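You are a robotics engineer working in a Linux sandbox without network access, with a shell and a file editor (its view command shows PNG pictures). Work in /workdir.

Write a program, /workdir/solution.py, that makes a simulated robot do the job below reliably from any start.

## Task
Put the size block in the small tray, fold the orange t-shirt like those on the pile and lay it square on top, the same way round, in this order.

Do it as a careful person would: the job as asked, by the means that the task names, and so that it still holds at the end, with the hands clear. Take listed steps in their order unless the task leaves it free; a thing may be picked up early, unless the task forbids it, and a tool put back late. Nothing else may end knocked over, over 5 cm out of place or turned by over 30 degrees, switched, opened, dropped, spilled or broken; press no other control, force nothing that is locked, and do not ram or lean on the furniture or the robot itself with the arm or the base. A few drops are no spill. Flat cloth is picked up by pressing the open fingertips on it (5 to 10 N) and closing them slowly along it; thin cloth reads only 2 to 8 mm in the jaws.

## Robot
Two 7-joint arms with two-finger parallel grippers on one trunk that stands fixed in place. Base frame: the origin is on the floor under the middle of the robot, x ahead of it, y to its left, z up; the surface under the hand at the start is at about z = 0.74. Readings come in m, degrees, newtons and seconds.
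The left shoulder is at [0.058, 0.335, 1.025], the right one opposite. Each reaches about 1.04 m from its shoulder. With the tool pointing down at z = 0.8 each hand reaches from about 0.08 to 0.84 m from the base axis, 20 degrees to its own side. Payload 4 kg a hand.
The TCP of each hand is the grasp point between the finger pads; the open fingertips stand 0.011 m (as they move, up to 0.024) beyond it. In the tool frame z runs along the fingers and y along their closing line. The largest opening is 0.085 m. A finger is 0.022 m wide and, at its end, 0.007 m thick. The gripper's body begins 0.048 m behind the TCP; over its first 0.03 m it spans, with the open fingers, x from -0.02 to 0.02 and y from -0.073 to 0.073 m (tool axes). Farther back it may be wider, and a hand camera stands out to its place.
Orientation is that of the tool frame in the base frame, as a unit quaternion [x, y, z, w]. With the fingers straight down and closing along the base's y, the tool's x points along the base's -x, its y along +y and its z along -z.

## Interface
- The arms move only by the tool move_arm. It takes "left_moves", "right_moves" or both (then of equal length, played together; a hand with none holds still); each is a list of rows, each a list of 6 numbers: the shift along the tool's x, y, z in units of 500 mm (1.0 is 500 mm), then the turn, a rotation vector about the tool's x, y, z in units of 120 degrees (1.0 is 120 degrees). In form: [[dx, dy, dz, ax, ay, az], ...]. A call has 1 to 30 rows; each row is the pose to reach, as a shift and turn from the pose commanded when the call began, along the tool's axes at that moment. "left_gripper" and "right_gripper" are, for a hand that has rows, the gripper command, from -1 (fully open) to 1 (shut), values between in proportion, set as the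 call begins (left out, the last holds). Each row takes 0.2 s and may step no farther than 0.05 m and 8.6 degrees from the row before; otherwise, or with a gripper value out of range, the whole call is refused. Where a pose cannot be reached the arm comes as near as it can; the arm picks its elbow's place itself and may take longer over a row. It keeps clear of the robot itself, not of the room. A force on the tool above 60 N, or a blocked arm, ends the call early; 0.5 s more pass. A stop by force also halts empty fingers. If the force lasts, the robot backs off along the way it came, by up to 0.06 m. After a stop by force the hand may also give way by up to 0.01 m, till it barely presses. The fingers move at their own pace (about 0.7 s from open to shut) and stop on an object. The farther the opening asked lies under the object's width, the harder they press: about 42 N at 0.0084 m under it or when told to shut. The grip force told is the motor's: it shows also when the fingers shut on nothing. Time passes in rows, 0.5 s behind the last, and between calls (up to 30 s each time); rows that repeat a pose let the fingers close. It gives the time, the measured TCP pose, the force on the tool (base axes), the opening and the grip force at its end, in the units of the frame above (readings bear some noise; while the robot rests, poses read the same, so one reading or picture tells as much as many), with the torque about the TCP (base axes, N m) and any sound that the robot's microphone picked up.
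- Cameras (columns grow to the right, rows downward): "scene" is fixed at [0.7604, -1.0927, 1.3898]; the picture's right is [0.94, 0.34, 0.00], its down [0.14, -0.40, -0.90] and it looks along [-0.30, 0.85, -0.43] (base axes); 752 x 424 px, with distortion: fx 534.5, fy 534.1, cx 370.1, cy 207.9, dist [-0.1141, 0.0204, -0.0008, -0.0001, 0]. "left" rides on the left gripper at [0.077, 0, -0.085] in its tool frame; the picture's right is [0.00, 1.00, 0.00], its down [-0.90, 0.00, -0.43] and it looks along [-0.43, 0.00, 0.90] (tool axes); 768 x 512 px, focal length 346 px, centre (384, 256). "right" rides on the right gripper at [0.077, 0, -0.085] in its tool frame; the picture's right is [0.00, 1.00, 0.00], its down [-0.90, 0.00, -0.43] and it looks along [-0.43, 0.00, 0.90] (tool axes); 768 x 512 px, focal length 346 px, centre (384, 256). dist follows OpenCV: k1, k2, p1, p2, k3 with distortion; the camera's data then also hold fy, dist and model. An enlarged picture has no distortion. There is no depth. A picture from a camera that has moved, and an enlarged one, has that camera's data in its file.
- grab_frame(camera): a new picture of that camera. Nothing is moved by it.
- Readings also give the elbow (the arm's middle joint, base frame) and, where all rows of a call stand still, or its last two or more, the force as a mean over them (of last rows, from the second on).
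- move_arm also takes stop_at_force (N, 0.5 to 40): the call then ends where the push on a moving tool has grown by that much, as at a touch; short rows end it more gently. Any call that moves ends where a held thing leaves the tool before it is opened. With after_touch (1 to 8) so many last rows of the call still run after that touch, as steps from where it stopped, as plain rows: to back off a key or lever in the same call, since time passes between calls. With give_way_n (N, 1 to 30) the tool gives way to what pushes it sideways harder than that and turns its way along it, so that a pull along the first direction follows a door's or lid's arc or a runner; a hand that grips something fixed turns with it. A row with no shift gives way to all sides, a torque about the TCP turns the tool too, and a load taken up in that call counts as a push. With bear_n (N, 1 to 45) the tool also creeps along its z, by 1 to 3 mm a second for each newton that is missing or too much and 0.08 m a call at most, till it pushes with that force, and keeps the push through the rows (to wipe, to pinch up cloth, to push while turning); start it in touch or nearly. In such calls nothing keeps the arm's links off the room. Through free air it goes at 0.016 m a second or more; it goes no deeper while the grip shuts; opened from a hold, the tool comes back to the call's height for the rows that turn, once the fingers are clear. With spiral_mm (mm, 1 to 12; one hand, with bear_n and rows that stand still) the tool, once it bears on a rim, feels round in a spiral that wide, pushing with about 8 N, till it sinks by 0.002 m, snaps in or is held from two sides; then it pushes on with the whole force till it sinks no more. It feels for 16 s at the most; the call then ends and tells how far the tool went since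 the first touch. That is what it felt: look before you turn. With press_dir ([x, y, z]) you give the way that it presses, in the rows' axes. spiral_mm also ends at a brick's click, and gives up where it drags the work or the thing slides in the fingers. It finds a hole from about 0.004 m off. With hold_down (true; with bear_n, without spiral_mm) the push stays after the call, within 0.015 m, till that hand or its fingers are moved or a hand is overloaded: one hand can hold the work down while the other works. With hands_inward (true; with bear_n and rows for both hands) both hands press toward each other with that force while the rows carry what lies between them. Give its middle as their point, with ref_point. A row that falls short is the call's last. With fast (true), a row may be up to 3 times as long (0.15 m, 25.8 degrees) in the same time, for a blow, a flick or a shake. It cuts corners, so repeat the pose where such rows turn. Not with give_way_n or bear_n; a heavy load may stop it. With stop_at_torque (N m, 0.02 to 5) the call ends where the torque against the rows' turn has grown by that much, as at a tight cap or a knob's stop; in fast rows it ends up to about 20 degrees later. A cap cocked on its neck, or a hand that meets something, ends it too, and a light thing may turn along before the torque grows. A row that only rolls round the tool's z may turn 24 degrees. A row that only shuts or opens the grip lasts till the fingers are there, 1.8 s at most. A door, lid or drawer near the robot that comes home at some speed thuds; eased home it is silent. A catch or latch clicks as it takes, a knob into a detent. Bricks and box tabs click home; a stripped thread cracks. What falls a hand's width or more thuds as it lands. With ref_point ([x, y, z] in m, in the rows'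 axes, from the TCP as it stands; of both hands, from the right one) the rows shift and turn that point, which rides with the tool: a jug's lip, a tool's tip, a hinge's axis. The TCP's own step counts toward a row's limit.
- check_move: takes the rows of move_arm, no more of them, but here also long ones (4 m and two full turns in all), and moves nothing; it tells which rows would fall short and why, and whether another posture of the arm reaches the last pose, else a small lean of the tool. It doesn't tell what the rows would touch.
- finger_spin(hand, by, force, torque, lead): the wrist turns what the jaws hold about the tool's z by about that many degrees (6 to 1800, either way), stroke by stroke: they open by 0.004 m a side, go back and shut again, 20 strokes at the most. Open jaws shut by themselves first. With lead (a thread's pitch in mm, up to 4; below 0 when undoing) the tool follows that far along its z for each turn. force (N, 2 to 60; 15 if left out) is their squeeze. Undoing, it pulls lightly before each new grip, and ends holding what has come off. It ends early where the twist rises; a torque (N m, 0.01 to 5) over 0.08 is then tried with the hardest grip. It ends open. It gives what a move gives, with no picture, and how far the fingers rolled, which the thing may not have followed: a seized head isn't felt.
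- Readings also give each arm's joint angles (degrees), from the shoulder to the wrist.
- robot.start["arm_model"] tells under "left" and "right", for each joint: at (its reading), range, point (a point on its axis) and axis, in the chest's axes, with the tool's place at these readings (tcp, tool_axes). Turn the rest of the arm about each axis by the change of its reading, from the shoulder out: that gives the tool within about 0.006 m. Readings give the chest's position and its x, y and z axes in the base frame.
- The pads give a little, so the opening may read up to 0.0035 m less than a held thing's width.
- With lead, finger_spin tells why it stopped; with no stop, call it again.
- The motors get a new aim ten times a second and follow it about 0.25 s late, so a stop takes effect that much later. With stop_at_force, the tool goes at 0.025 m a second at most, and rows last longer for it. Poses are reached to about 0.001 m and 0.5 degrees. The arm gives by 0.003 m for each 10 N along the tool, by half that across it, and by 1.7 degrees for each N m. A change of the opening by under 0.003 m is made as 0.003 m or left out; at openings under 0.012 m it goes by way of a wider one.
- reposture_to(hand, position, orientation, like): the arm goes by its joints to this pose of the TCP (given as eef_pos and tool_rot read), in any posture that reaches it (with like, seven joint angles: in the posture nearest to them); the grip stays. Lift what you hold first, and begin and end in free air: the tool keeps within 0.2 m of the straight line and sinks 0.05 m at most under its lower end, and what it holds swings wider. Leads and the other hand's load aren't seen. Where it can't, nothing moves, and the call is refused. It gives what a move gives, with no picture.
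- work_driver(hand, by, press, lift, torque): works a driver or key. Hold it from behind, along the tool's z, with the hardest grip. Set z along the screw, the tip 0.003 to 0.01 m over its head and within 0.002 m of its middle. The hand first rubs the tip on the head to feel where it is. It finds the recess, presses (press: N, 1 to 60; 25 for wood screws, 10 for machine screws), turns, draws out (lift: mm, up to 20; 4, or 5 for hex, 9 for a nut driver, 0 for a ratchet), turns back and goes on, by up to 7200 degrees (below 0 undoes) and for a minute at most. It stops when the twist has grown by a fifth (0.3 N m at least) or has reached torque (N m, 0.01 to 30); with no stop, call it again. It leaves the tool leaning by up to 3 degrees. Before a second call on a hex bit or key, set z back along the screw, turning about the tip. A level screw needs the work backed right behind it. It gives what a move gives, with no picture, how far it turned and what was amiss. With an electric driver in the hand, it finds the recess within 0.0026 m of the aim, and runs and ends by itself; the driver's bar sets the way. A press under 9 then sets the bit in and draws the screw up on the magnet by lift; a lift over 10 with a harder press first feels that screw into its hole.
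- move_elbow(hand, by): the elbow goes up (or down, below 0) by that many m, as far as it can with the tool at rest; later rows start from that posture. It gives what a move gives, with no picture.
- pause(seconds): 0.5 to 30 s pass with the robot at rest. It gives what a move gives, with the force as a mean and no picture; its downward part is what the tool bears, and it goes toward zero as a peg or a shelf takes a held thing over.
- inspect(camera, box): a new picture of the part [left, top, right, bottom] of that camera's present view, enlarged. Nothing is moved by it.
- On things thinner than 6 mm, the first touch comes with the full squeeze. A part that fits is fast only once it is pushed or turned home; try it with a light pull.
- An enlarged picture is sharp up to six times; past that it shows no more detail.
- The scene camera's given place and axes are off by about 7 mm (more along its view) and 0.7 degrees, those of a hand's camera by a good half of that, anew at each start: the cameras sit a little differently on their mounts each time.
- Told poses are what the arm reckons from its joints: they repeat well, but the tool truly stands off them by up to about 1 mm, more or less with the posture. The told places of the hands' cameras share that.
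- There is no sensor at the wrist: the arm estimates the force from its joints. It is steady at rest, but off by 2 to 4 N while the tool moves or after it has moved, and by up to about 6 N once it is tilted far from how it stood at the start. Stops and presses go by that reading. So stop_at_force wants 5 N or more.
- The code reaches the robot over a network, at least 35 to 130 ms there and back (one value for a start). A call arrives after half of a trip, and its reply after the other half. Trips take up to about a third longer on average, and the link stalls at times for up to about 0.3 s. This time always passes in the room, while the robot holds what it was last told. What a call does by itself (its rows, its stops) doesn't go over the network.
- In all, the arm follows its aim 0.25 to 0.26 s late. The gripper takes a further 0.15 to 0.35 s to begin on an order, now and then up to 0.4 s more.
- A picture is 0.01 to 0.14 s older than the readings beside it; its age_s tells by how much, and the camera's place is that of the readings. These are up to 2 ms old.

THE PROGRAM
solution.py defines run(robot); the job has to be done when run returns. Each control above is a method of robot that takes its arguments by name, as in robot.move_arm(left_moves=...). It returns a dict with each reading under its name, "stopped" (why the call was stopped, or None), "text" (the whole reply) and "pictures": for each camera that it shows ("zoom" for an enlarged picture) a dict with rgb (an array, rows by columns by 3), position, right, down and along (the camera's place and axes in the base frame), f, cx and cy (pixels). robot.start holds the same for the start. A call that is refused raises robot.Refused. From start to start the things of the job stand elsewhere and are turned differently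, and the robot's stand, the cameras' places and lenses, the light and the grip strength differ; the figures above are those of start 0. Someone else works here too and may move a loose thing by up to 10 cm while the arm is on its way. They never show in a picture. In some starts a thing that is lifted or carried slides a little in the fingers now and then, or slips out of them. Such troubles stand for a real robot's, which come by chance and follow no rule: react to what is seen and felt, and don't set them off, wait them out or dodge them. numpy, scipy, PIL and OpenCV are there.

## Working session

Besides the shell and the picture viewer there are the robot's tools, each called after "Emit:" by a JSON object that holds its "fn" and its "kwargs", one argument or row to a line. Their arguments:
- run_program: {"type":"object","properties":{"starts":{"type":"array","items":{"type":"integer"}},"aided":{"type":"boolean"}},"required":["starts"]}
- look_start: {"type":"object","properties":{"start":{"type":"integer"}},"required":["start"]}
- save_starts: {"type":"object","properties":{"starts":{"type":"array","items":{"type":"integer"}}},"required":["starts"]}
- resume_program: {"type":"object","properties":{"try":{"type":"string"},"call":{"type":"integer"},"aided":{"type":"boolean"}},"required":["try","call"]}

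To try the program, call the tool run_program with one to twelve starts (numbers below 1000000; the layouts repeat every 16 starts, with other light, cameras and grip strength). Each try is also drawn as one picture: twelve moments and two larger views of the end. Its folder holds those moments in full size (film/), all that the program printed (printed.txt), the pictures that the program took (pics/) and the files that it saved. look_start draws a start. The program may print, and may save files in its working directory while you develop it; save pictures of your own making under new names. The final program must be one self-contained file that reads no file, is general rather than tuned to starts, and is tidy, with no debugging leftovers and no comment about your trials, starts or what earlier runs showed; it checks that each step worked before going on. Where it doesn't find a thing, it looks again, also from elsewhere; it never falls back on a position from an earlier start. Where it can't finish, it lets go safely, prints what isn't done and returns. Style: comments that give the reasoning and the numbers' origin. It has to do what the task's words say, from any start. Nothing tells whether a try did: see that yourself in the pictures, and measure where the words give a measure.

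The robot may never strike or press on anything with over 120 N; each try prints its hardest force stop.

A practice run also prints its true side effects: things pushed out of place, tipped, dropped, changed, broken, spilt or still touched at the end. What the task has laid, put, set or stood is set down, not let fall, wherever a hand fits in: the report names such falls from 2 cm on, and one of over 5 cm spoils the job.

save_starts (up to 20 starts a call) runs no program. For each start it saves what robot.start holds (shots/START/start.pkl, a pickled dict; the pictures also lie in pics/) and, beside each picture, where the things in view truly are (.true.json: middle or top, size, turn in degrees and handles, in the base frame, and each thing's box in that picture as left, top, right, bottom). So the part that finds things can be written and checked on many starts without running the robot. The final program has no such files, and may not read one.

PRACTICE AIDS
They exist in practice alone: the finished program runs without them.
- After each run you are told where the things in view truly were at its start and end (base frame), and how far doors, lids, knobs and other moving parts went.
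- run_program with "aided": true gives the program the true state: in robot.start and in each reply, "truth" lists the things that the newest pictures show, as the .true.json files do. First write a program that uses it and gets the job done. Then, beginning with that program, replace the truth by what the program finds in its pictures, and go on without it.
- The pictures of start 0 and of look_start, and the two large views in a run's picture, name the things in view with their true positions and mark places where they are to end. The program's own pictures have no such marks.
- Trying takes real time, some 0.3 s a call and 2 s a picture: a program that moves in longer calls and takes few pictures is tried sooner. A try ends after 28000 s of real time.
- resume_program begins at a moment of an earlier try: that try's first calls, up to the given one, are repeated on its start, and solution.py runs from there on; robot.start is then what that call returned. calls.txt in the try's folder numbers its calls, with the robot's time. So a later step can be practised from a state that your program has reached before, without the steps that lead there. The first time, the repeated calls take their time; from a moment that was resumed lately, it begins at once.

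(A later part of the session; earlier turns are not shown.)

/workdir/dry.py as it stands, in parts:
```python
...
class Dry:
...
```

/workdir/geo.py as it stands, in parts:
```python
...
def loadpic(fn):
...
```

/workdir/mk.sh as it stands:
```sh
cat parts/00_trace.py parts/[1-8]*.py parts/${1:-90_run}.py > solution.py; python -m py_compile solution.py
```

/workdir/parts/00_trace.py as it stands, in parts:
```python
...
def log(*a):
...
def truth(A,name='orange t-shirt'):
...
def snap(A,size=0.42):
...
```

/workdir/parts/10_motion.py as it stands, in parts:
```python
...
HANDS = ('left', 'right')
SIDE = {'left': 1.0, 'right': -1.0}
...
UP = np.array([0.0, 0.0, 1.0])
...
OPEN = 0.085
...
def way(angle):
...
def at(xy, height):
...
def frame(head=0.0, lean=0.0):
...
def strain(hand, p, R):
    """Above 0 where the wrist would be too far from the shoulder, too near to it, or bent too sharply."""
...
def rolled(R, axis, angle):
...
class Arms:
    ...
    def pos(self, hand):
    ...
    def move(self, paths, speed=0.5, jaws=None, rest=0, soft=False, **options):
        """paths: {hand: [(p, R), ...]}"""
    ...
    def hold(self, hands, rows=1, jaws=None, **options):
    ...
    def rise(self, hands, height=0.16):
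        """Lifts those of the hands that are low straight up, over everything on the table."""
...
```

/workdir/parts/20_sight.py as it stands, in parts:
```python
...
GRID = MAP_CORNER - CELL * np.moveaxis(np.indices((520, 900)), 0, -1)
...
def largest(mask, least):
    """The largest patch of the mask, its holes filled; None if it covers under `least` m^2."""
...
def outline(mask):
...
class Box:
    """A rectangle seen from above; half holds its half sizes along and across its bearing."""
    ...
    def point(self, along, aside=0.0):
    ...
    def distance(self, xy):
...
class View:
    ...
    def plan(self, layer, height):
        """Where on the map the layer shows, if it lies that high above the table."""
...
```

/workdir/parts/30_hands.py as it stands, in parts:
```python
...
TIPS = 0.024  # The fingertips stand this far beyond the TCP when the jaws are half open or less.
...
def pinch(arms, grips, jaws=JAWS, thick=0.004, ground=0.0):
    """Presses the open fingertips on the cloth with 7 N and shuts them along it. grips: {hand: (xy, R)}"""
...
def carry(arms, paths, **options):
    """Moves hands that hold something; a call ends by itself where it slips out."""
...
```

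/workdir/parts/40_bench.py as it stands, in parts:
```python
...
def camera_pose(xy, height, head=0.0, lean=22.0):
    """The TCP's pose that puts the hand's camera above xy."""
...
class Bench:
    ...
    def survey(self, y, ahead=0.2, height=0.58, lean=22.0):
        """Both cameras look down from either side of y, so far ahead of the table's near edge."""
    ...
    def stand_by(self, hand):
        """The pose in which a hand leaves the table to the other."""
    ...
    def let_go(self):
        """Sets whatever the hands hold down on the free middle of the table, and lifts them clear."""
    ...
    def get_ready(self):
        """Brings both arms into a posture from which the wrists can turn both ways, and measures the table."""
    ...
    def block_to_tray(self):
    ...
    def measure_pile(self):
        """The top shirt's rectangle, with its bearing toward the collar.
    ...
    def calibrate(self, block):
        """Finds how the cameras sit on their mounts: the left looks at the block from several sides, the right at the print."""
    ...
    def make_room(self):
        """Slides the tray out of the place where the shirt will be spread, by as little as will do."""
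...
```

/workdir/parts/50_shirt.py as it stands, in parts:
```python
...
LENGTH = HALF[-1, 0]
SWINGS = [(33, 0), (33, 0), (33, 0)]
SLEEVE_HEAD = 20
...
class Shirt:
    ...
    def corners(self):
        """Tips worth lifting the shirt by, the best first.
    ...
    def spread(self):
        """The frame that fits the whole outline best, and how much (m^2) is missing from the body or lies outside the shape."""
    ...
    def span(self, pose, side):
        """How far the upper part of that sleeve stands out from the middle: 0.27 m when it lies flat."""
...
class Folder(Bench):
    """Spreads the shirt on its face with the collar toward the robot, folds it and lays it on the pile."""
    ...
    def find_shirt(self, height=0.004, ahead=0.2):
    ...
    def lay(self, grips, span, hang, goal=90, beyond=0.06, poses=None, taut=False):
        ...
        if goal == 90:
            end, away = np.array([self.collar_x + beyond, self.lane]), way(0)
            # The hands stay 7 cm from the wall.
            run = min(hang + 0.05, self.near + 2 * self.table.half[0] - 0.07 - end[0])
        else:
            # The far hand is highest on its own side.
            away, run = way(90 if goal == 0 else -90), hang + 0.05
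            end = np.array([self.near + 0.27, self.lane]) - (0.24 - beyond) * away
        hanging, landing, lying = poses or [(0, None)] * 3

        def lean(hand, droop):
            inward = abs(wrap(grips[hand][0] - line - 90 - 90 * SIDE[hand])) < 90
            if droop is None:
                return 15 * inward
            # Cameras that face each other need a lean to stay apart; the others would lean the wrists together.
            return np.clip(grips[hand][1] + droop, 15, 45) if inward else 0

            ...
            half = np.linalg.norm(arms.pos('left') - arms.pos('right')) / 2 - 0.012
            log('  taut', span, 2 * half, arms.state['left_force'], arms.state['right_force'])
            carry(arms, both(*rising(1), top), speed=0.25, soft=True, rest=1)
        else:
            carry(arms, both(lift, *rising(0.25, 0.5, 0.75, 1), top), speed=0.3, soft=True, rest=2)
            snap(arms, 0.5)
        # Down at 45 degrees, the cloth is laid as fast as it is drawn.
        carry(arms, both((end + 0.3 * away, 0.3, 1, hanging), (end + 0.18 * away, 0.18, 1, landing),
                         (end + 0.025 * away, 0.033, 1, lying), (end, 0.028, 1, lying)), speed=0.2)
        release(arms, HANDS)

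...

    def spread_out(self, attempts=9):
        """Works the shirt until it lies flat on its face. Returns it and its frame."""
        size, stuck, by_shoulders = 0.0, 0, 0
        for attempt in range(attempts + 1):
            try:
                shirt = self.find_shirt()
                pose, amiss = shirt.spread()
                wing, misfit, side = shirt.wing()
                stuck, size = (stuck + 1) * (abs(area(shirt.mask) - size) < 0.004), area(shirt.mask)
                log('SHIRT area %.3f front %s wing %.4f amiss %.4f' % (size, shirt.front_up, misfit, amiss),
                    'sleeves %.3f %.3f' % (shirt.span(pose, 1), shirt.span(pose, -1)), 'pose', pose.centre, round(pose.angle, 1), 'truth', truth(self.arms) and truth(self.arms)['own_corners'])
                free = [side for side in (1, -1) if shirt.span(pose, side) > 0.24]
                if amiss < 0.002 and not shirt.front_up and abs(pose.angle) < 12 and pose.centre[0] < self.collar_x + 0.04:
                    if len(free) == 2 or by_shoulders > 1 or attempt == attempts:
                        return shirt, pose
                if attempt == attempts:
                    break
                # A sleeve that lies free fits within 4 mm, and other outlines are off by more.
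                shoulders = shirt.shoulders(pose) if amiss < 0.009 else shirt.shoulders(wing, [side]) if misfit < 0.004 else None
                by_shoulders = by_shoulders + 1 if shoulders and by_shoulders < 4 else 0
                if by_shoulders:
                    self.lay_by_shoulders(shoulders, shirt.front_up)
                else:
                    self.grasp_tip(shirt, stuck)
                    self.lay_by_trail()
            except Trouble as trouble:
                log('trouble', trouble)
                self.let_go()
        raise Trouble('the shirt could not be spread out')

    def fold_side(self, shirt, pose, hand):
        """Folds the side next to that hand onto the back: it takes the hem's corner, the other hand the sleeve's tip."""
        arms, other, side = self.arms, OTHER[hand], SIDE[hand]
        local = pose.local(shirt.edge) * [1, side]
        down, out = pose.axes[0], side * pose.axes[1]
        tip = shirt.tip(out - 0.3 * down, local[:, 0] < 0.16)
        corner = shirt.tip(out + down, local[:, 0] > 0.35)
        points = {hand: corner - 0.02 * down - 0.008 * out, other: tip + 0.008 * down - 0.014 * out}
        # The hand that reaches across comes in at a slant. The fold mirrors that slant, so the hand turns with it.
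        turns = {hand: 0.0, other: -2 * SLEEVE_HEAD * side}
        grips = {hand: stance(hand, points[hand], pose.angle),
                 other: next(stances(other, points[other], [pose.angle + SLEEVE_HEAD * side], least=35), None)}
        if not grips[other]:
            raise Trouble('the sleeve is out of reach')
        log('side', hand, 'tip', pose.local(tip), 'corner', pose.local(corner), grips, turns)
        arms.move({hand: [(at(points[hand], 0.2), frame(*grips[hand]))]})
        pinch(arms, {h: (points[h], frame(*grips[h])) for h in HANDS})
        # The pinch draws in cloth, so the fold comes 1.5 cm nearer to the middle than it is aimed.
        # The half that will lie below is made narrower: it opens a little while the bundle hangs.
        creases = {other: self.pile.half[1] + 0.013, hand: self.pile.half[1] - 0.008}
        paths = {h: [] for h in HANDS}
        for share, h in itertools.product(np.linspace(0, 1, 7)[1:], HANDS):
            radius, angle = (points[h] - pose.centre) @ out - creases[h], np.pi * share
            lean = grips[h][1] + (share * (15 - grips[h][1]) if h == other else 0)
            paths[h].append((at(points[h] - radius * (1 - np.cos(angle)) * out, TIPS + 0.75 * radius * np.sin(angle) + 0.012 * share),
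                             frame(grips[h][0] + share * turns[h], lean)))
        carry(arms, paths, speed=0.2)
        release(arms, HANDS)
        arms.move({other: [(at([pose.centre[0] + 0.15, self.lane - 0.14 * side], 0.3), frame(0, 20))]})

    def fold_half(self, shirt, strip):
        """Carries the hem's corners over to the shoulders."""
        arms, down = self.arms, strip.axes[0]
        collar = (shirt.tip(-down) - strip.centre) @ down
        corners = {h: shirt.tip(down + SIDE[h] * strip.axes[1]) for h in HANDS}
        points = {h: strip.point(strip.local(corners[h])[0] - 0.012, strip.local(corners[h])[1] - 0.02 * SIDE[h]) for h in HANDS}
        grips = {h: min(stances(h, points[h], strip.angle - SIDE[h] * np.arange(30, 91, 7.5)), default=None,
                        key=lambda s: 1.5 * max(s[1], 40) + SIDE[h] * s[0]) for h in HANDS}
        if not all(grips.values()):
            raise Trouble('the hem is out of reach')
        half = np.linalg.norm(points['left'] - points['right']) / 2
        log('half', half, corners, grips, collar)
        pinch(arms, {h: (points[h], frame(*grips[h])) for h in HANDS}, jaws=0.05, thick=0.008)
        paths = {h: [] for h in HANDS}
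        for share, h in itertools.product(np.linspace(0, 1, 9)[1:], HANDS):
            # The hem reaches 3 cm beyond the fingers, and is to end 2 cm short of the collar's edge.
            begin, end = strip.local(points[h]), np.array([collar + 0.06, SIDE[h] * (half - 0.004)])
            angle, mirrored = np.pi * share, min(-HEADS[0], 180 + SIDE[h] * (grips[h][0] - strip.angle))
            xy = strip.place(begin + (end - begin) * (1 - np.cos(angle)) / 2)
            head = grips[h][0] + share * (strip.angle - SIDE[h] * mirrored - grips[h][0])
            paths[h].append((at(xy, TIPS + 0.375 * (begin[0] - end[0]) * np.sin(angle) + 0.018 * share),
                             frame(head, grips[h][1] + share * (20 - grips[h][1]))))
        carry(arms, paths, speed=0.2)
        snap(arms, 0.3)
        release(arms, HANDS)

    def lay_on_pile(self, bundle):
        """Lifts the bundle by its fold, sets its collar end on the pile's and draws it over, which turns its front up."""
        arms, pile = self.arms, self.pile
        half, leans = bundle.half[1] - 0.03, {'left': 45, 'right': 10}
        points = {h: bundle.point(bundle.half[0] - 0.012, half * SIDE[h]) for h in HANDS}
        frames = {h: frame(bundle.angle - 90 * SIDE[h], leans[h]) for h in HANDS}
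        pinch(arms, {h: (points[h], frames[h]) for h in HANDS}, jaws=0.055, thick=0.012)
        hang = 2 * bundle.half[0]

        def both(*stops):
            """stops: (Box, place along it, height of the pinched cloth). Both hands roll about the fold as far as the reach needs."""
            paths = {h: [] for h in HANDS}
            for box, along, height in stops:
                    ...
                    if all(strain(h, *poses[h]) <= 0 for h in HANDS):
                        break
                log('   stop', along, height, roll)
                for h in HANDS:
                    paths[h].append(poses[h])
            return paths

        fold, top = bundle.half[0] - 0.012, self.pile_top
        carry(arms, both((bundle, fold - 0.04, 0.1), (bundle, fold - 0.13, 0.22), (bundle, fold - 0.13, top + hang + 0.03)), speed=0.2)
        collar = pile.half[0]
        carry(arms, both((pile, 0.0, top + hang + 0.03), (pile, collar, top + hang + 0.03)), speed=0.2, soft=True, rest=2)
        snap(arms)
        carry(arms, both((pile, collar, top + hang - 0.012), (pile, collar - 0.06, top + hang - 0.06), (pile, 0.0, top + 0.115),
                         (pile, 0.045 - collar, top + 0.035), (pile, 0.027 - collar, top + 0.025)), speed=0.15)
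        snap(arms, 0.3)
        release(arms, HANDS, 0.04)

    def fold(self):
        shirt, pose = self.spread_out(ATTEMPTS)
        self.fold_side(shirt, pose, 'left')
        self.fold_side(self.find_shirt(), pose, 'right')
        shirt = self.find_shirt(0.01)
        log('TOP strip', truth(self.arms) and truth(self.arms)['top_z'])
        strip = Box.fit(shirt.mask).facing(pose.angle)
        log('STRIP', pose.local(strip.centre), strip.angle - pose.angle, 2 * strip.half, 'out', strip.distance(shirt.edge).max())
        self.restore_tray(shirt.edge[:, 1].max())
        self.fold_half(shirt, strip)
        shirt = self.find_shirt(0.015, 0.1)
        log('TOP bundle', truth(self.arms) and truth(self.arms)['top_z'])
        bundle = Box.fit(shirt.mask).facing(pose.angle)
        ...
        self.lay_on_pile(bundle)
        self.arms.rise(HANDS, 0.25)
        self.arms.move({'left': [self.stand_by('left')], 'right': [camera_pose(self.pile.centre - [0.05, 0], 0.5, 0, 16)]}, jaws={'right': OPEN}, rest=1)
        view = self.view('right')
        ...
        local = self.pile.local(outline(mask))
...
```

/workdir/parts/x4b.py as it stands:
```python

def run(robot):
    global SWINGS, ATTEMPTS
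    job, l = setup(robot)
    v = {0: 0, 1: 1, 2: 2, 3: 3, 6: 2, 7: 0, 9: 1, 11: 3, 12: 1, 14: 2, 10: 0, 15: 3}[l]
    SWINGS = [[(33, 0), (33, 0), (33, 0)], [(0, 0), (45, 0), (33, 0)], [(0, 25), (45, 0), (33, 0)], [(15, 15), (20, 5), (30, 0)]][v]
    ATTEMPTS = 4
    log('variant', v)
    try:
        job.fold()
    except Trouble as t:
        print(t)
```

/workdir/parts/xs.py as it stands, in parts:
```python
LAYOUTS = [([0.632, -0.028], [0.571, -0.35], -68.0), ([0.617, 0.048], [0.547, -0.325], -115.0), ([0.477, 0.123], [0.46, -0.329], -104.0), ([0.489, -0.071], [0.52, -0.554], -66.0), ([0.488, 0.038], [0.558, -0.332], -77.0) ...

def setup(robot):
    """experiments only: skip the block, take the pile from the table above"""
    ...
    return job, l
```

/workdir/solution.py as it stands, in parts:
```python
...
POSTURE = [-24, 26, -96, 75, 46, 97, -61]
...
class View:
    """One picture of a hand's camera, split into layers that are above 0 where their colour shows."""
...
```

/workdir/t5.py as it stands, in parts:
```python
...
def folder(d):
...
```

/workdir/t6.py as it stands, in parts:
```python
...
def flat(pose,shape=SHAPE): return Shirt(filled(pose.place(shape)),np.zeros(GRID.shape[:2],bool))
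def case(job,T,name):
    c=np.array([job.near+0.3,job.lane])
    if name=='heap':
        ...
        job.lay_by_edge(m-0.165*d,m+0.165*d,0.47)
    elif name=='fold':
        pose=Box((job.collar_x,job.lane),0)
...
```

View /workdir/v/a.png

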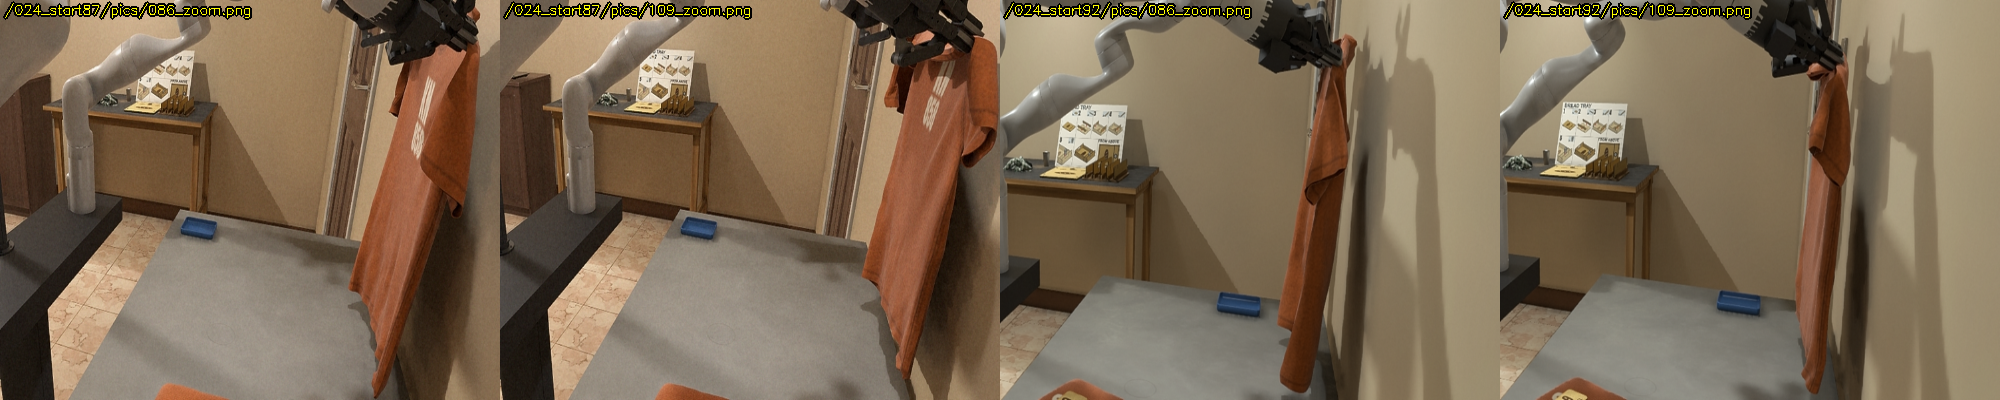

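```bash
cd /workdir && cp parts/50_shirt.py old/50_shirt_024.py && python - <<'E'
s=open('parts/50_shirt.py').read()
s=s.replace("SWINGS = [(33, 0), (33, 0), (33, 0)]","SWINGS = [(33, 0), (33, 0), (33, 0), (33, 0)]\nARC, COLLAR_OVER, BRUSH = 0.75, False, False")
s=s.replace("hanging, landing, lying = poses or [(0, None)] * 3","hanging, landing, lying, last = poses or [(0, None)] * 4")
s=s.replace("(end + 0.025 * away, 0.033, 1, lying), (end, 0.028, 1, lying)), speed=0.2)","(end + 0.025 * away, 0.033, 1, lying), (end, 0.028, 1, lying), (end, 0.028, 1, last)), speed=0.2)")
s=s.replace("""                    if len(free) == 2 or by_shoulders > 1 or attempt == attempts:
                        return shirt, pose
""","""                    if len(free) < 2 and BRUSH:
                        self.brush(pose)
                        shirt = self.find_shirt()
                        pose, amiss = shirt.spread()
                        log('SHIRT brushed amiss %.4f' % amiss, 'sleeves %.3f %.3f' % (shirt.span(pose, 1), shirt.span(pose, -1)), 'pose', pose.centre, round(pose.angle, 1), 'truth', truth(self.arms) and truth(self.arms)['own_corners'])
                        free = [side for side in (1, -1) if shirt.span(pose, side) > 0.24]
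                    if len(free) == 2 or by_shoulders > 1 or attempt == attempts:
                        return shirt, pose
""")
s=s.replace("""    def spread_out(self""","""    def brush(self, pose):
        arms = self.arms
        R = {h: frame(pose.angle - 90 * SIDE[h], 25) for h in HANDS}

        def both(*stops):
            return {h: [(at(pose.point(down, aside * SIDE[h]), height) - TIPS * R[h][:, 2], R[h]) for down, aside, height in stops] for h in HANDS}

        arms.move(both((0.17, 0.08, 0.1)), jaws=dict.fromkeys(HANDS, 0.025))
        arms.move(both((0.17, 0.08, 0.014), (0.16, 0.17, 0.014), (0.135, 0.265, 0.012), (0.135, 0.28, 0.1)), speed=0.12)

    def spread_out(self""")
s=s.replace("other: self.pile.half[1] + 0.013","other: self.pile.half[1] + 0.008")
s=s.replace("0.375 * (begin[0] - end[0])","ARC / 2 * (begin[0] - end[0])")
s=s.replace("""    def lay_on_pile(self, bundle):""","""    def fold_collar(self, shirt, strip):
        arms, down = self.arms, strip.axes[0]
        local = strip.local(shirt.edge)
        hem, half = np.median(local[(local[:, 0] > 0) & (np.abs(local[:, 1]) < 0.05), 0]), strip.half[1] - 0.027
        tops = {h: local[np.abs(local[:, 1] - SIDE[h] * half) < 0.01, 0].min() + 0.012 for h in HANDS}
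        frames = {h: frame(strip.angle - 90 * SIDE[h], 25) for h in HANDS}
        pinch(arms, {h: (strip.point(tops[h], SIDE[h] * half) - 0.02 * frames[h][:2, 2], frames[h]) for h in HANDS}, jaws=0.05, thick=0.008)
        paths = {h: [] for h in HANDS}
        begin = np.mean(list(tops.values()))
        log('half', half, tops, hem)
        for share in np.linspace(0, 1, 9)[1:]:
            angle, travel = np.pi * share, hem - 0.012 - begin
            for roll in range(0, 91, 3):
                turned = {h: rolled(frames[h], -strip.axes[1], roll) for h in HANDS}
                poses = {h: (at(strip.point(begin + travel * (1 - np.cos(angle)) / 2 + (tops[h] - begin) * (1 - 2 * share), SIDE[h] * half),
                                0.004 + ARC / 2 * travel * np.sin(angle) + 0.026 * share) - 0.02 * R[:, 2], R) for h, R in turned.items()}
                if all(strain(h, *poses[h]) <= 0 for h in HANDS):
                    break
            for h in HANDS:
                paths[h].append(poses[h])
        log('   roll', roll)
        carry(arms, paths, speed=0.2)
        snap(arms, 0.3)
        arms.hold(HANDS, jaws=0.025)
        arms.move({h: [(arms.pos(h) + 0.07 * UP, None)] for h in HANDS}, speed=0.2)

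    def lay_on_pile(self, bundle):""")
s=s.replace("points = {h: bundle.point(bundle.half[0] - 0.012, half * SIDE[h]) for h in HANDS}","sign = -1 if COLLAR_OVER else 1\n        points = {h: bundle.point(sign * (bundle.half[0] - 0.012), half * SIDE[h]) for h in HANDS}")
s=s.replace("carry(arms, both((bundle, fold - 0.04, 0.1), (bundle, fold - 0.13, 0.22), (bundle, fold - 0.13, top + hang + 0.03)), speed=0.2)",
 "carry(arms, both((bundle, sign * (fold - 0.04), 0.1), (bundle, sign * (fold - 0.13), 0.22), (bundle, sign * (fold - 0.13), top + hang + 0.03)), speed=0.2)")
s=s.replace("        collar = pile.half[0]\n","        collar = pile.half[0] - 0.012\n")
s=s.replace("(pile, 0.045 - collar, top + 0.035), (pile, 0.027 - collar, top + 0.025))","(pile, 0.037 - pile.half[0], top + 0.035), (pile, 0.019 - pile.half[0], top + 0.025))")
s=s.replace("        self.fold_half(shirt, strip)\n","        (self.fold_collar if COLLAR_OVER else self.fold_half)(shirt, strip)\n")
i=s.index("        self.arms.rise(HANDS, 0.25)")
s=s[:i]+'''        self.end_views()
        arms = self.arms
        R = {'right': frame(self.pile.angle, 25)}
        for spot in ((0.05, 0.04), (0.05, -0.04), (-0.03, -0.04), (-0.03, 0.04)):
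            xy = self.pile.point(*spot)
            arms.move({'right': [(at(xy, self.pile_top + 0.085), R['right'])]}, jaws={'right': 0.04})
            arms.move({'right': [(at(xy, self.pile_top + TIPS + 0.008), None)]}, speed=0.08)
            arms.move({'right': [(at(xy, self.pile_top + 0.085), None)]}, speed=0.2)
        self.end_views(False)

    def end_views(self, oblique=True):
        self.arms.rise(HANDS, 0.25)
        for aside in (0.06, -0.06):
            self.arms.move({'left': [self.stand_by('left')], 'right': [camera_pose(self.pile.centre + [-0.06, aside], 0.4, 0, 16)]}, jaws={'right': OPEN}, rest=1)
            self.view('right')
        self.arms.move({'right': [camera_pose(self.pile.centre - [0.05, 0], 0.5, 0, 16)]}, rest=1)
        view = self.view('right')
        marks = GRID[view.plan('white', self.pile_top + 0.03) & (self.pile.distance(GRID) < -0.01)]
        mask = largest(view.plan('orange', self.pile_top) & view.plan('clear', self.pile_top), 0.01)
        local = self.pile.local(outline(mask))
        log('END', len(marks), len(marks) and self.pile.local(marks.mean(0)) - self.pile.local(self.pile_print), local.min(0) + self.pile.half, local.max(0) - self.pile.half, truth(self.arms))
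        for head in (-60, 60) if oblique else ():
            self.arms.move({'right': [camera_pose(self.pile.centre - 0.28 * way(head), 0.3, head, 60)]}, rest=1)
            self.view('right')
'''
open('parts/50_shirt.py','w').write(s)
xs=open('parts/xs.py').read()
open('parts/x5.py','w').write(xs[:xs.index('def setup')]+'''def run(robot):
    global SWINGS, ATTEMPTS, ARC, COLLAR_OVER, BRUSH
    np.set_printoptions(precision=3, suppress=True)
    job = Folder(robot)
    key = np.array(truth(job.arms)['centre'][:2])
    l = int(np.argmin([np.linalg.norm(key - t[0]) for t in LAYOUTS]))
    SWINGS = [[(0, 0), (45, 0), (33, 0), (-5, 0)], [(0, 25), (45, 0), (33, 0), (33, 0)], [(15, 15), (20, 5), (30, 0), (30, 0)], [(0, 0), (65, 0), (55, 0), (55, 0)]][l % 4]
    BRUSH = l % 4 in (1, 3)
    ARC, COLLAR_OVER = [(0.42, False), (0.75, True), (0.45, True)][l % 3]
    ATTEMPTS = 5
    log('variant', l, SWINGS, BRUSH, ARC, COLLAR_OVER)
    try:
        job.get_ready()
        block = job.block_to_tray()
        job.measure_pile()
        job.calibrate(block)
        job.measure_pile()
        job.make_room()
        job.tray_home = None
        job.fold()
    except Trouble as trouble:
        job.let_go()
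        print('Not done:', trouble)
''')
t=open('t6.py').read()
t=t.replace("    elif name=='fold':","""    elif name=='brush': job.brush(Box((job.collar_x,job.lane),0))
    elif name in ('collar','collarlow'):
        S.COLLAR_OVER=True; S.ARC=0.75 if name=='collar' else 0.45; pose=Box((job.collar_x,job.lane),0)
        strip=Box(pose.point(0.245),0,(0.24,0.105)); job.fold_collar(flat(Box((0,0),0),strip.corners()),strip); job.survey(job.lane,0.1)
        job.lay_on_pile(Box(pose.point(0.36),0,(0.12,0.105))); S.COLLAR_OVER=False
    elif name=='fold':""")
t=t.replace("def case(job,T,name):","def case(job,T,name):\n    if ':' in name: name,v=name.split(':'); S.SWINGS=[[(0, 0), (45, 0), (33, 0), (-5, 0)], [(0, 25), (45, 0), (33, 0), (33, 0)], [(15, 15), (20, 5), (30, 0), (30, 0)], [(0, 0), (65, 0), (55, 0), (55, 0)]][int(v)]")
open('t6.py','w').write(t)
E
sh mk.sh x5 && (for l in 0,1,2 3,4,5 6,7,8 9,10,11; do python t6.py $l collar,brush,sh135f:0,sh0b:0,sh135f:3 > /tmp/d_$l.txt 2>&1 & done; wait; cat /tmp/d_0,1,2.txt /tmp/d_3,4,5.txt /tmp/d_6,7,8.txt /tmp/d_9,10,11.txt)
```

```text
0 collar t 51 gap 0.034@37 sw [77, 21]  [(49.7, 'left (row 6 short by 0.013 q [ -37.   88. -157.   98. -105. -110.  174.]')]
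0 brush t 11 gap 0.053@1 sw [14, 25]  []
0 sh135f:0 t 22 gap 0.154@0 sw [17, 26]  []
0 sh0b:0 t 23 gap 0.154@0 sw [12, 32]  []
0 sh135f:3 t 22 gap 0.154@0 sw [13, 20]  []
1 collar t 47 gap 0.032@33 sw [13, 34]  []
1 brush t 11 gap 0.053@1 sw [14, 26]  []
1 sh135f:0 t 23 gap 0.154@22 sw [31, 26]  []
1 sh0b:0 t 22 gap 0.154@0 sw [12, 20]  []
1 sh135f:3 t 22 gap 0.154@0 sw [12, 20]  []
2 collar t 49 gap 0.035@36 sw [0, 21]  []
2 brush t 11 gap 0.053@1 sw [4, 23]  []
2 sh135f:0 t 22 gap 0.154@21 sw [4, 23]  []
2 sh0b:0 t 23 gap 0.154@22 sw [5, 28]  []
2 sh135f:3 t 21 gap 0.135@20 sw [-69, 19]  []
3 collar t 12 gap 0.043@1 sw [54, 57] a move was cut short (out of reach) [(13.2, 'right (row 6 short by 0.005 q [-46.  60. -72. 145.  79.  28.  23.]')]
3 brush t 11 gap 0.053@1 sw [-19, 1]  []
3 sh135f:0 t 22 gap 0.154@22 sw [21, 8]  []
3 sh0b:0 t 23 gap 0.154@22 sw [21, 5]  []
3 sh135f:3 t 21 gap 0.154@20 sw [-63, 1]  []
4 collar t 47 gap 0.036@32 sw [-4, 20]  []
4 brush t 11 gap 0.053@1 sw [-4, 24]  []
4 sh135f:0 t 23 gap 0.154@0 sw [13, 24]  []
4 sh0b:0 t 23 gap 0.154@0 sw [-33, 31]  []
4 sh135f:3 t 22 gap 0.154@0 sw [0, 19]  []
5 collar t 46 gap 0.036@33 sw [24, 10]  []
5 brush t 11 gap 0.053@1 sw [25, 12]  []
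5 sh135f:0 t 23 gap 0.154@0 sw [32, 14]  []
5 sh0b:0 t 23 gap 0.154@0 sw [33, 10]  []
5 sh135f:3 t 22 gap 0.154@0 sw [20, 9]  []
6 collar t 47 gap 0.035@32 sw [-2, 22]  []
6 brush t 11 gap 0.053@1 sw [0, 26]  []
6 sh135f:0 t 23 gap 0.154@0 sw [12, 26]  []
6 sh0b:0 t 23 gap 0.154@0 sw [-31, 34]  []
6 sh135f:3 t 22 gap 0.154@0 sw [-23, 20]  []
7 collar t 49 gap 0.036@36 sw [20, 19]  []
7 brush t 11 gap 0.053@1 sw [24, 21]  []
7 sh135f:0 t 23 gap 0.154@0 sw [41, 26]  []
7 sh0b:0 t 22 gap 0.154@0 sw [19, 18]  []
7 sh135f:3 t 22 gap 0.154@0 sw [19, 17]  []
8 collar t 48 gap 0.035@35 sw [-4, -21]  []
8 brush t 11 gap 0.053@1 sw [-3, -6]  []
8 sh135f:0 t 22 gap 0.154@0 sw [-1, -9]  []
8 sh0b:0 t 22 gap 0.154@0 sw [-3, -6]  []
8 sh135f:3 t 21 gap 0.110@20 sw [-63, -63]  []
9 collar t 49 gap 0.035@37 sw [-25, 7]  []
9 brush t 11 gap 0.053@1 sw [23, 5]  []
9 sh135f:0 t 22 gap 0.154@22 sw [30, 9]  []
9 sh0b:0 t 23 gap 0.154@22 sw [28, 5]  []
9 sh135f:3 t 21 gap 0.154@20 sw [20, 4]  []
10 collar t 49 gap 0.035@35 sw [-4, 8]  []
10 brush t 11 gap 0.053@1 sw [-3, -6]  []
10 sh135f:0 t 22 gap 0.154@0 sw [-1, -10]  []
10 sh0b:0 t 22 gap 0.154@0 sw [-3, -7]  []
10 sh135f:3 t 21 gap 0.111@20 sw [-63, -62]  []
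11 collar t 49 gap 0.036@37 sw [15, 21]  []
11 brush t 11 gap 0.053@1 sw [16, 25]  []
11 sh135f:0 t 24 gap 0.154@0 sw [39, 25]  []
11 sh0b:0 t 22 gap 0.154@0 sw [14, 19]  []
11 sh135f:3 t 22 gap 0.154@0 sw [15, 19]  []
```

```bash
cd /workdir && sed -i 's/(0, 0), (65, 0), (55, 0), (55, 0)/(0, 0), (58, 0), (50, 0), (50, 0)/' parts/x5.py && sh mk.sh x5 && cat t5.py | head -40; cat ds.py; cat sv.py; python -m pyflakes solution.py 2>&1 | head
```

```text
import glob,time,cv2,numpy as np,re,sys
import solution as S
from geo import loadpic
from mont import mont
from sv import surveys,lane,near
np.set_printoptions(precision=3,suppress=True)
def draw(shirt,x1,y1,w=0.72,h=0.64):
    im=np.zeros(shirt.mask.shape+(3,),np.uint8); im[shirt.mask]=(0,80,160)
    P=lambda p:tuple(np.round(S.cells(p)).astype(int).tolist())
    c=np.round(S.cells(shirt.marks)).astype(int); im[c[:,1],c[:,0]]=255
    yoke,off=shirt.yoke()
    if off<0.004:
        for q in yoke.place(S.YOKE): cv2.circle(im,P(q),2,(0,255,0),-1)
    for a,b,f,l in shirt.sides(0.009):
        cv2.line(im,P(a),P(b),(255,255,0),1)
        if f: cv2.circle(im,P(a),5,(255,0,255),2)
    a=S.cells([x1,y1]).astype(int)
    return im[a[1]:a[1]+int(h/0.002),a[0]:a[0]+int(w/0.002)]
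def folder(d):
    F=S.Folder.__new__(S.Folder); L=open(d+'/log.txt').read().split('\n')
    n=lambda l:[float(x) for x in re.findall(r'-?\d+\.?\d*',l)]
    t=n([l for l in L if l.startswith('table')][0]); F.table=S.Box(((t[0]+t[2])/2,(t[1]+t[3])/2),0,((t[2]-t[0])/2,(t[3]-t[1])/2))
    p=n([l for l in L if l.startswith('pile')][-1]); F.pile=S.Box(p[:2],p[2],np.array(p[3:5])+0.004); F.pile_top=0.062
    return F
if __name__=='__main__':
  ims=[];lab=[]
  for s,ns in ((33,(140,179,204,229,253,289)),(35,(147,183)),(38,(223,248,261)),(40,(178,215)),(47,(141,))):
    d=f'runs/020_start{s}'; F=folder(d)
    for n in ns:
        views=[S.View(loadpic(f),0.085) for f in (f'{d}/pics/{n-1:03d}_left.png',f'{d}/pics/{n:03d}_right.png')]
        sh=F.shirt_in(views); ims.append(draw(sh,near(d)+0.62,lane(d)+0.36)); lab.append(f'{s} {n}')
  mont(ims,'v/a.png',7,w=250,labels=lab)
"""dataset of shirt surveys -> ds.pkl"""
import glob,pickle,sys,os,re,cv2,numpy as np
import solution as S
from geo import loadpic
from ort import ort
from sv import surveys,lane,near
from t5 import folder
D=pickle.load(open('ds.pkl','rb')) if os.path.exists('ds.pkl') else {}
for d in sys.argv[1:]:
    L=open(d+'/log.txt').read().split('\n'); sh=[l for l in L if l.startswith('SHIRT')]
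    if not sh: continue
    F=folder(d); sv=surveys(d)
    calls=open(d+'/calls.txt').read()
    for a,b in sv[-len(sh)-3:]:
        key=(d[5:8],d.split('start')[1],b.split('/')[-1][:3])
        if key in D: continue
        views=[S.View(loadpic(f),0.085) for f in (a,b)]
        s=F.shirt_in(views)
        if s is None or S.area(s.mask)<0.06: continue
        white=np.any([v.plan('white',0.004) for v in views],axis=0)
        D[key]=dict(mask=np.packbits(s.mask),white=np.packbits(white),near=near(d),lane=lane(d),file=b)
pickle.dump(D,open('ds.pkl','wb')); print(len(D))
"""survey pictures of a run, one ortho each: sv.py out cols k run_dirs..."""
import sys,glob,re,cv2,numpy as np
from ort import ort
from mont import mont
def surveys(d):
    fs=sorted(glob.glob(d+'/pics/*.png')); n=lambda f:int(f.split('/')[-1][:3]); out=[]
    for a,b in zip(fs,fs[1:]):
        if n(b)==n(a)+1 and 'left' in a and 'right' in b: out.append((a,b))
    return out
def lane(d):
    for l in open(d+'/log.txt'):
        if l.startswith('lane'): return float(l.split()[1])
    return 0
def near(d):
    for l in open(d+'/log.txt'):
        if l.startswith('table'): return float(re.findall(r'[-\d.]+',l)[0])
if __name__=='__main__':
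    ims=[];lab=[]
    for d in sys.argv[4:]:
        sv=surveys(d)[-int(sys.argv[1]):]
        for a,b in sv:
            ims.append(ort(b,near(d)+0.62,lane(d)+0.36,0.72,0.64,float(sys.argv[3]),marks=False)); lab.append(d[-2:]+' '+b.split('/')[-1][:3])
    mont(ims,'v/a.png',int(sys.argv[2]),labels=lab)
python3.13: No module named pyflakes
```

```bash
cd /workdir && cat > smoke.py <<'E'
"""runs fold() on the dry robot with recorded pictures, to catch Python errors: smoke.py run_dir n,n,n [NAME=value ...]"""
import sys,glob
from dry import *
from solution import *
from geo import loadpic
from t5 import folder
np.set_printoptions(precision=3,suppress=True)
d=sys.argv[1]; seq=[int(x) for x in sys.argv[2].split(',')]
for a in sys.argv[3:]: k,v=a.split('='); setattr(S,k,eval(v))
S.log=lambda *a: None if str(a[0]).startswith('   ') else print(*a)
F=folder(d) if 'table' in open(d+'/log.txt').read() else None
D=Dry({h:POSTURE for h in HANDS}); D.shorts=[]; job=Folder(D); job.table,job.pile,job.pile_top=F.table,F.pile,0.06; job.pile_print=job.pile.point(-0.043)
def view(h):
    n=seq.pop(0) if len(seq)>1 else seq[0]
    return S.View(loadpic(glob.glob(f'{d}/pics/{n:03d}_*.png')[0]),0.085)
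job.view=view
job.fold(); print('left over',seq,D.shorts)
E
python smoke.py runs/024_start87 38,39,51,73,74,96,97,117,118,135,136,149,150,166,167,188 COLLAR_OVER=True | cut -c1-200; python smoke.py runs/024_start92 $(ls runs/024_start92/pics/*.png | grep -v zoom | sed 's#.*/0*##; s#_.*##' | awk '$1>=37' | head -9 | tr '\n' ',')117,118,117,118,135,136,149,150,166,167,188 BRUSH=True | cut -c1-200; ls runs/024_start92/pics/*.png | sed 's#.*/##' | tr '\n' ' '
```

```text
SHIRT area 0.031 front False wing 0.0101 amiss 0.1027 sleeves 0.000 0.000 pose [ 0.387 -0.256] 67.6 truth None
tip [ 0.642 -0.118] 0
TRAIL [ 0.643 -0.17 ] None
  taut 0.46974633108986596 0.5143193983730406 [0, 0, 0] [0, 0, 0]
SHIRT area 0.107 front True wing 0.0020 amiss 0.0499 sleeves 0.264 0.224 pose [0.706 0.149] -135.3 truth None
shoulders {'left': array([0.573, 0.211]), 'right': array([ 0.766, -0.01 ])} 131.19448614708915 90 {'left': (np.float64(-15.805513852910849), 20), 'right': (np.float64(83.19448614708915), 35)} [(66.0, 
SHIRT area 0.154 front False wing 0.0044 amiss 0.0017 sleeves 0.229 0.187 pose [ 0.441 -0.05 ] 1.2 truth None
shoulders {'left': array([0.507, 0.116]), 'right': array([ 0.518, -0.207])} 92.03551410938678 90 {'left': (np.float64(-120.96448589061322), 20), 'right': (np.float64(125.03551410938678), 20)} [(0.0, 0
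SHIRT area 0.162 front False wing 0.0041 amiss 0.0004 sleeves 0.223 0.227 pose [ 0.426 -0.01 ] -3.9 truth None
side left tip [0.13  0.218] corner [0.464 0.162] {'left': (np.float64(-3.915925687386988), 30), 'right': (np.float64(16.084074312613012), 35)} {'left': 0.0, 'right': -40.0}
side right tip [ 0.113 -0.22 ] corner [ 0.477 -0.162] {'right': (np.float64(-3.915925687386988), 25), 'left': (np.float64(-23.915925687386988), 35)} {'right': 0.0, 'left': 40.0}
TOP strip None
STRIP [0.257 0.   ] 3.5701788946956583 [0.457 0.211] out 0.011286527676072189
half 0.07836565871857114 {'left': np.float64(-0.22067118342049596), 'right': np.float64(-0.22381422816542745)} 0.22777302008004915
TOP bundle None
BUNDLE [ 0.156 -0.009] 0.7889284812146968 [0.235 0.215] out 0.012360704308159262
END 1087 [0.067 0.002] [ 0.003 -0.018] [0.029 0.022] None
END 1087 [0.067 0.002] [ 0.003 -0.018] [0.029 0.022] None
left over [188] []
SHIRT area 0.030 front False wing 0.0101 amiss 0.1031 sleeves 0.000 0.000 pose [0.407 0.012] -31.7 truth None
tip [ 0.708 -0.202] 0
TRAIL [ 0.632 -0.103] None
  taut 0.4587387963412878 0.5033119963742945 [0, 0, 0] [0, 0, 0]
SHIRT area 0.101 front True wing 0.0020 amiss 0.0476 sleeves 0.222 0.267 pose [0.775 0.189] -143.5 truth None
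shoulders {'left': array([0.569, 0.271]), 'right': array([0.768, 0.054])} 132.6160625648272 90 {'left': (np.float64(-14.383937435172811), 20), 'right': (np.float64(77.11606256482719), 35)} [(66.0, 0),
SHIRT area 0.144 front False wing 0.0058 amiss 0.0053 sleeves 0.198 0.195 pose [0.446 0.02 ] 2.3 truth None
shoulders {'left': array([0.514, 0.176]), 'right': array([ 0.524, -0.127])} 92.0095479217824 90 {'left': (np.float64(-120.99045207821757), 20), 'right': (np.float64(125.00954792178243), 20)} [(0.0, 0)
SHIRT area 0.157 front False wing 0.0052 amiss 0.0006 sleeves 0.197 0.237 pose [0.431 0.022] 1.1 truth None
SHIRT brushed amiss 0.0006 sleeves 0.197 0.237 pose [0.431 0.022] 1.1 truth None
side left tip [0.123 0.185] corner [0.468 0.163] {'left': (np.float64(1.1005433056631944), 25), 'right': (np.float64(21.100543305663194), 35)} {'left': 0.0, 'right': -40.0}
side right tip [ 0.14  -0.234] corner [ 0.473 -0.171] {'right': (np.float64(1.1005433056631944), 30), 'left': (np.float64(-18.899456694336806), 35)} {'right': 0.0, 'left': 40.0}
TOP strip None
STRIP [ 0.253 -0.016] -3.019199912323728 [0.455 0.262] out 0.09086017289938556
half 0.1027140099997214 {'left': array([0.909, 0.121]), 'right': array([ 0.904, -0.125])} {'left': (np.float64(-46.918656606660534), 40), 'right': (np.float64(43.081343393339466), 40)} -0.238006253704
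TOP bundle None
BUNDLE [0.258 0.005] 3.903597229374384 [0.45  0.218] out 0.02497288586924308
000_left.png 000_right.png 000_scene.png 008_left.png 009_right.png 011_left.png 012_right.png 015_left.png 016_right.png 018_left.png 019_right.png 023_left.png 024_left.png 035_left.png 036_right.png 038_left.png 039_right.png 051_right.png 073_left.png 074_right.png 086_zoom.png 095_left.png 096_right.png 109_zoom.png 117_left.png 118_right.png 135_left.png 136_right.png 149_left.png 150_right.png 159_zoom.png 166_left.png 167_right.png 179_zoom.png 181_zoom.png 187_right.png 191_right.png 194_right.png Traceback (most recent call last):
  File "/workdir/smoke.py", line 17, in <module>
    job.fold(); print('left over',seq,D.shorts)
    ~~~~~~~~^^
  File "/workdir/solution.py", line 1211, in fold
    self.end_views()
    ~~~~~~~~~~~~~~^^
  File "/workdir/solution.py", line 1227, in end_views
    view = self.view('right')
  File "/workdir/smoke.py", line 15, in view
    return S.View(loadpic(glob.glob(f'{d}/pics/{n:03d}_*.png')[0]),0.085)
                          ~~~~~~~~~~~~~~~~~~~~~~~~~~~~~~~~~~~~^^^
IndexError: list index out of range
```

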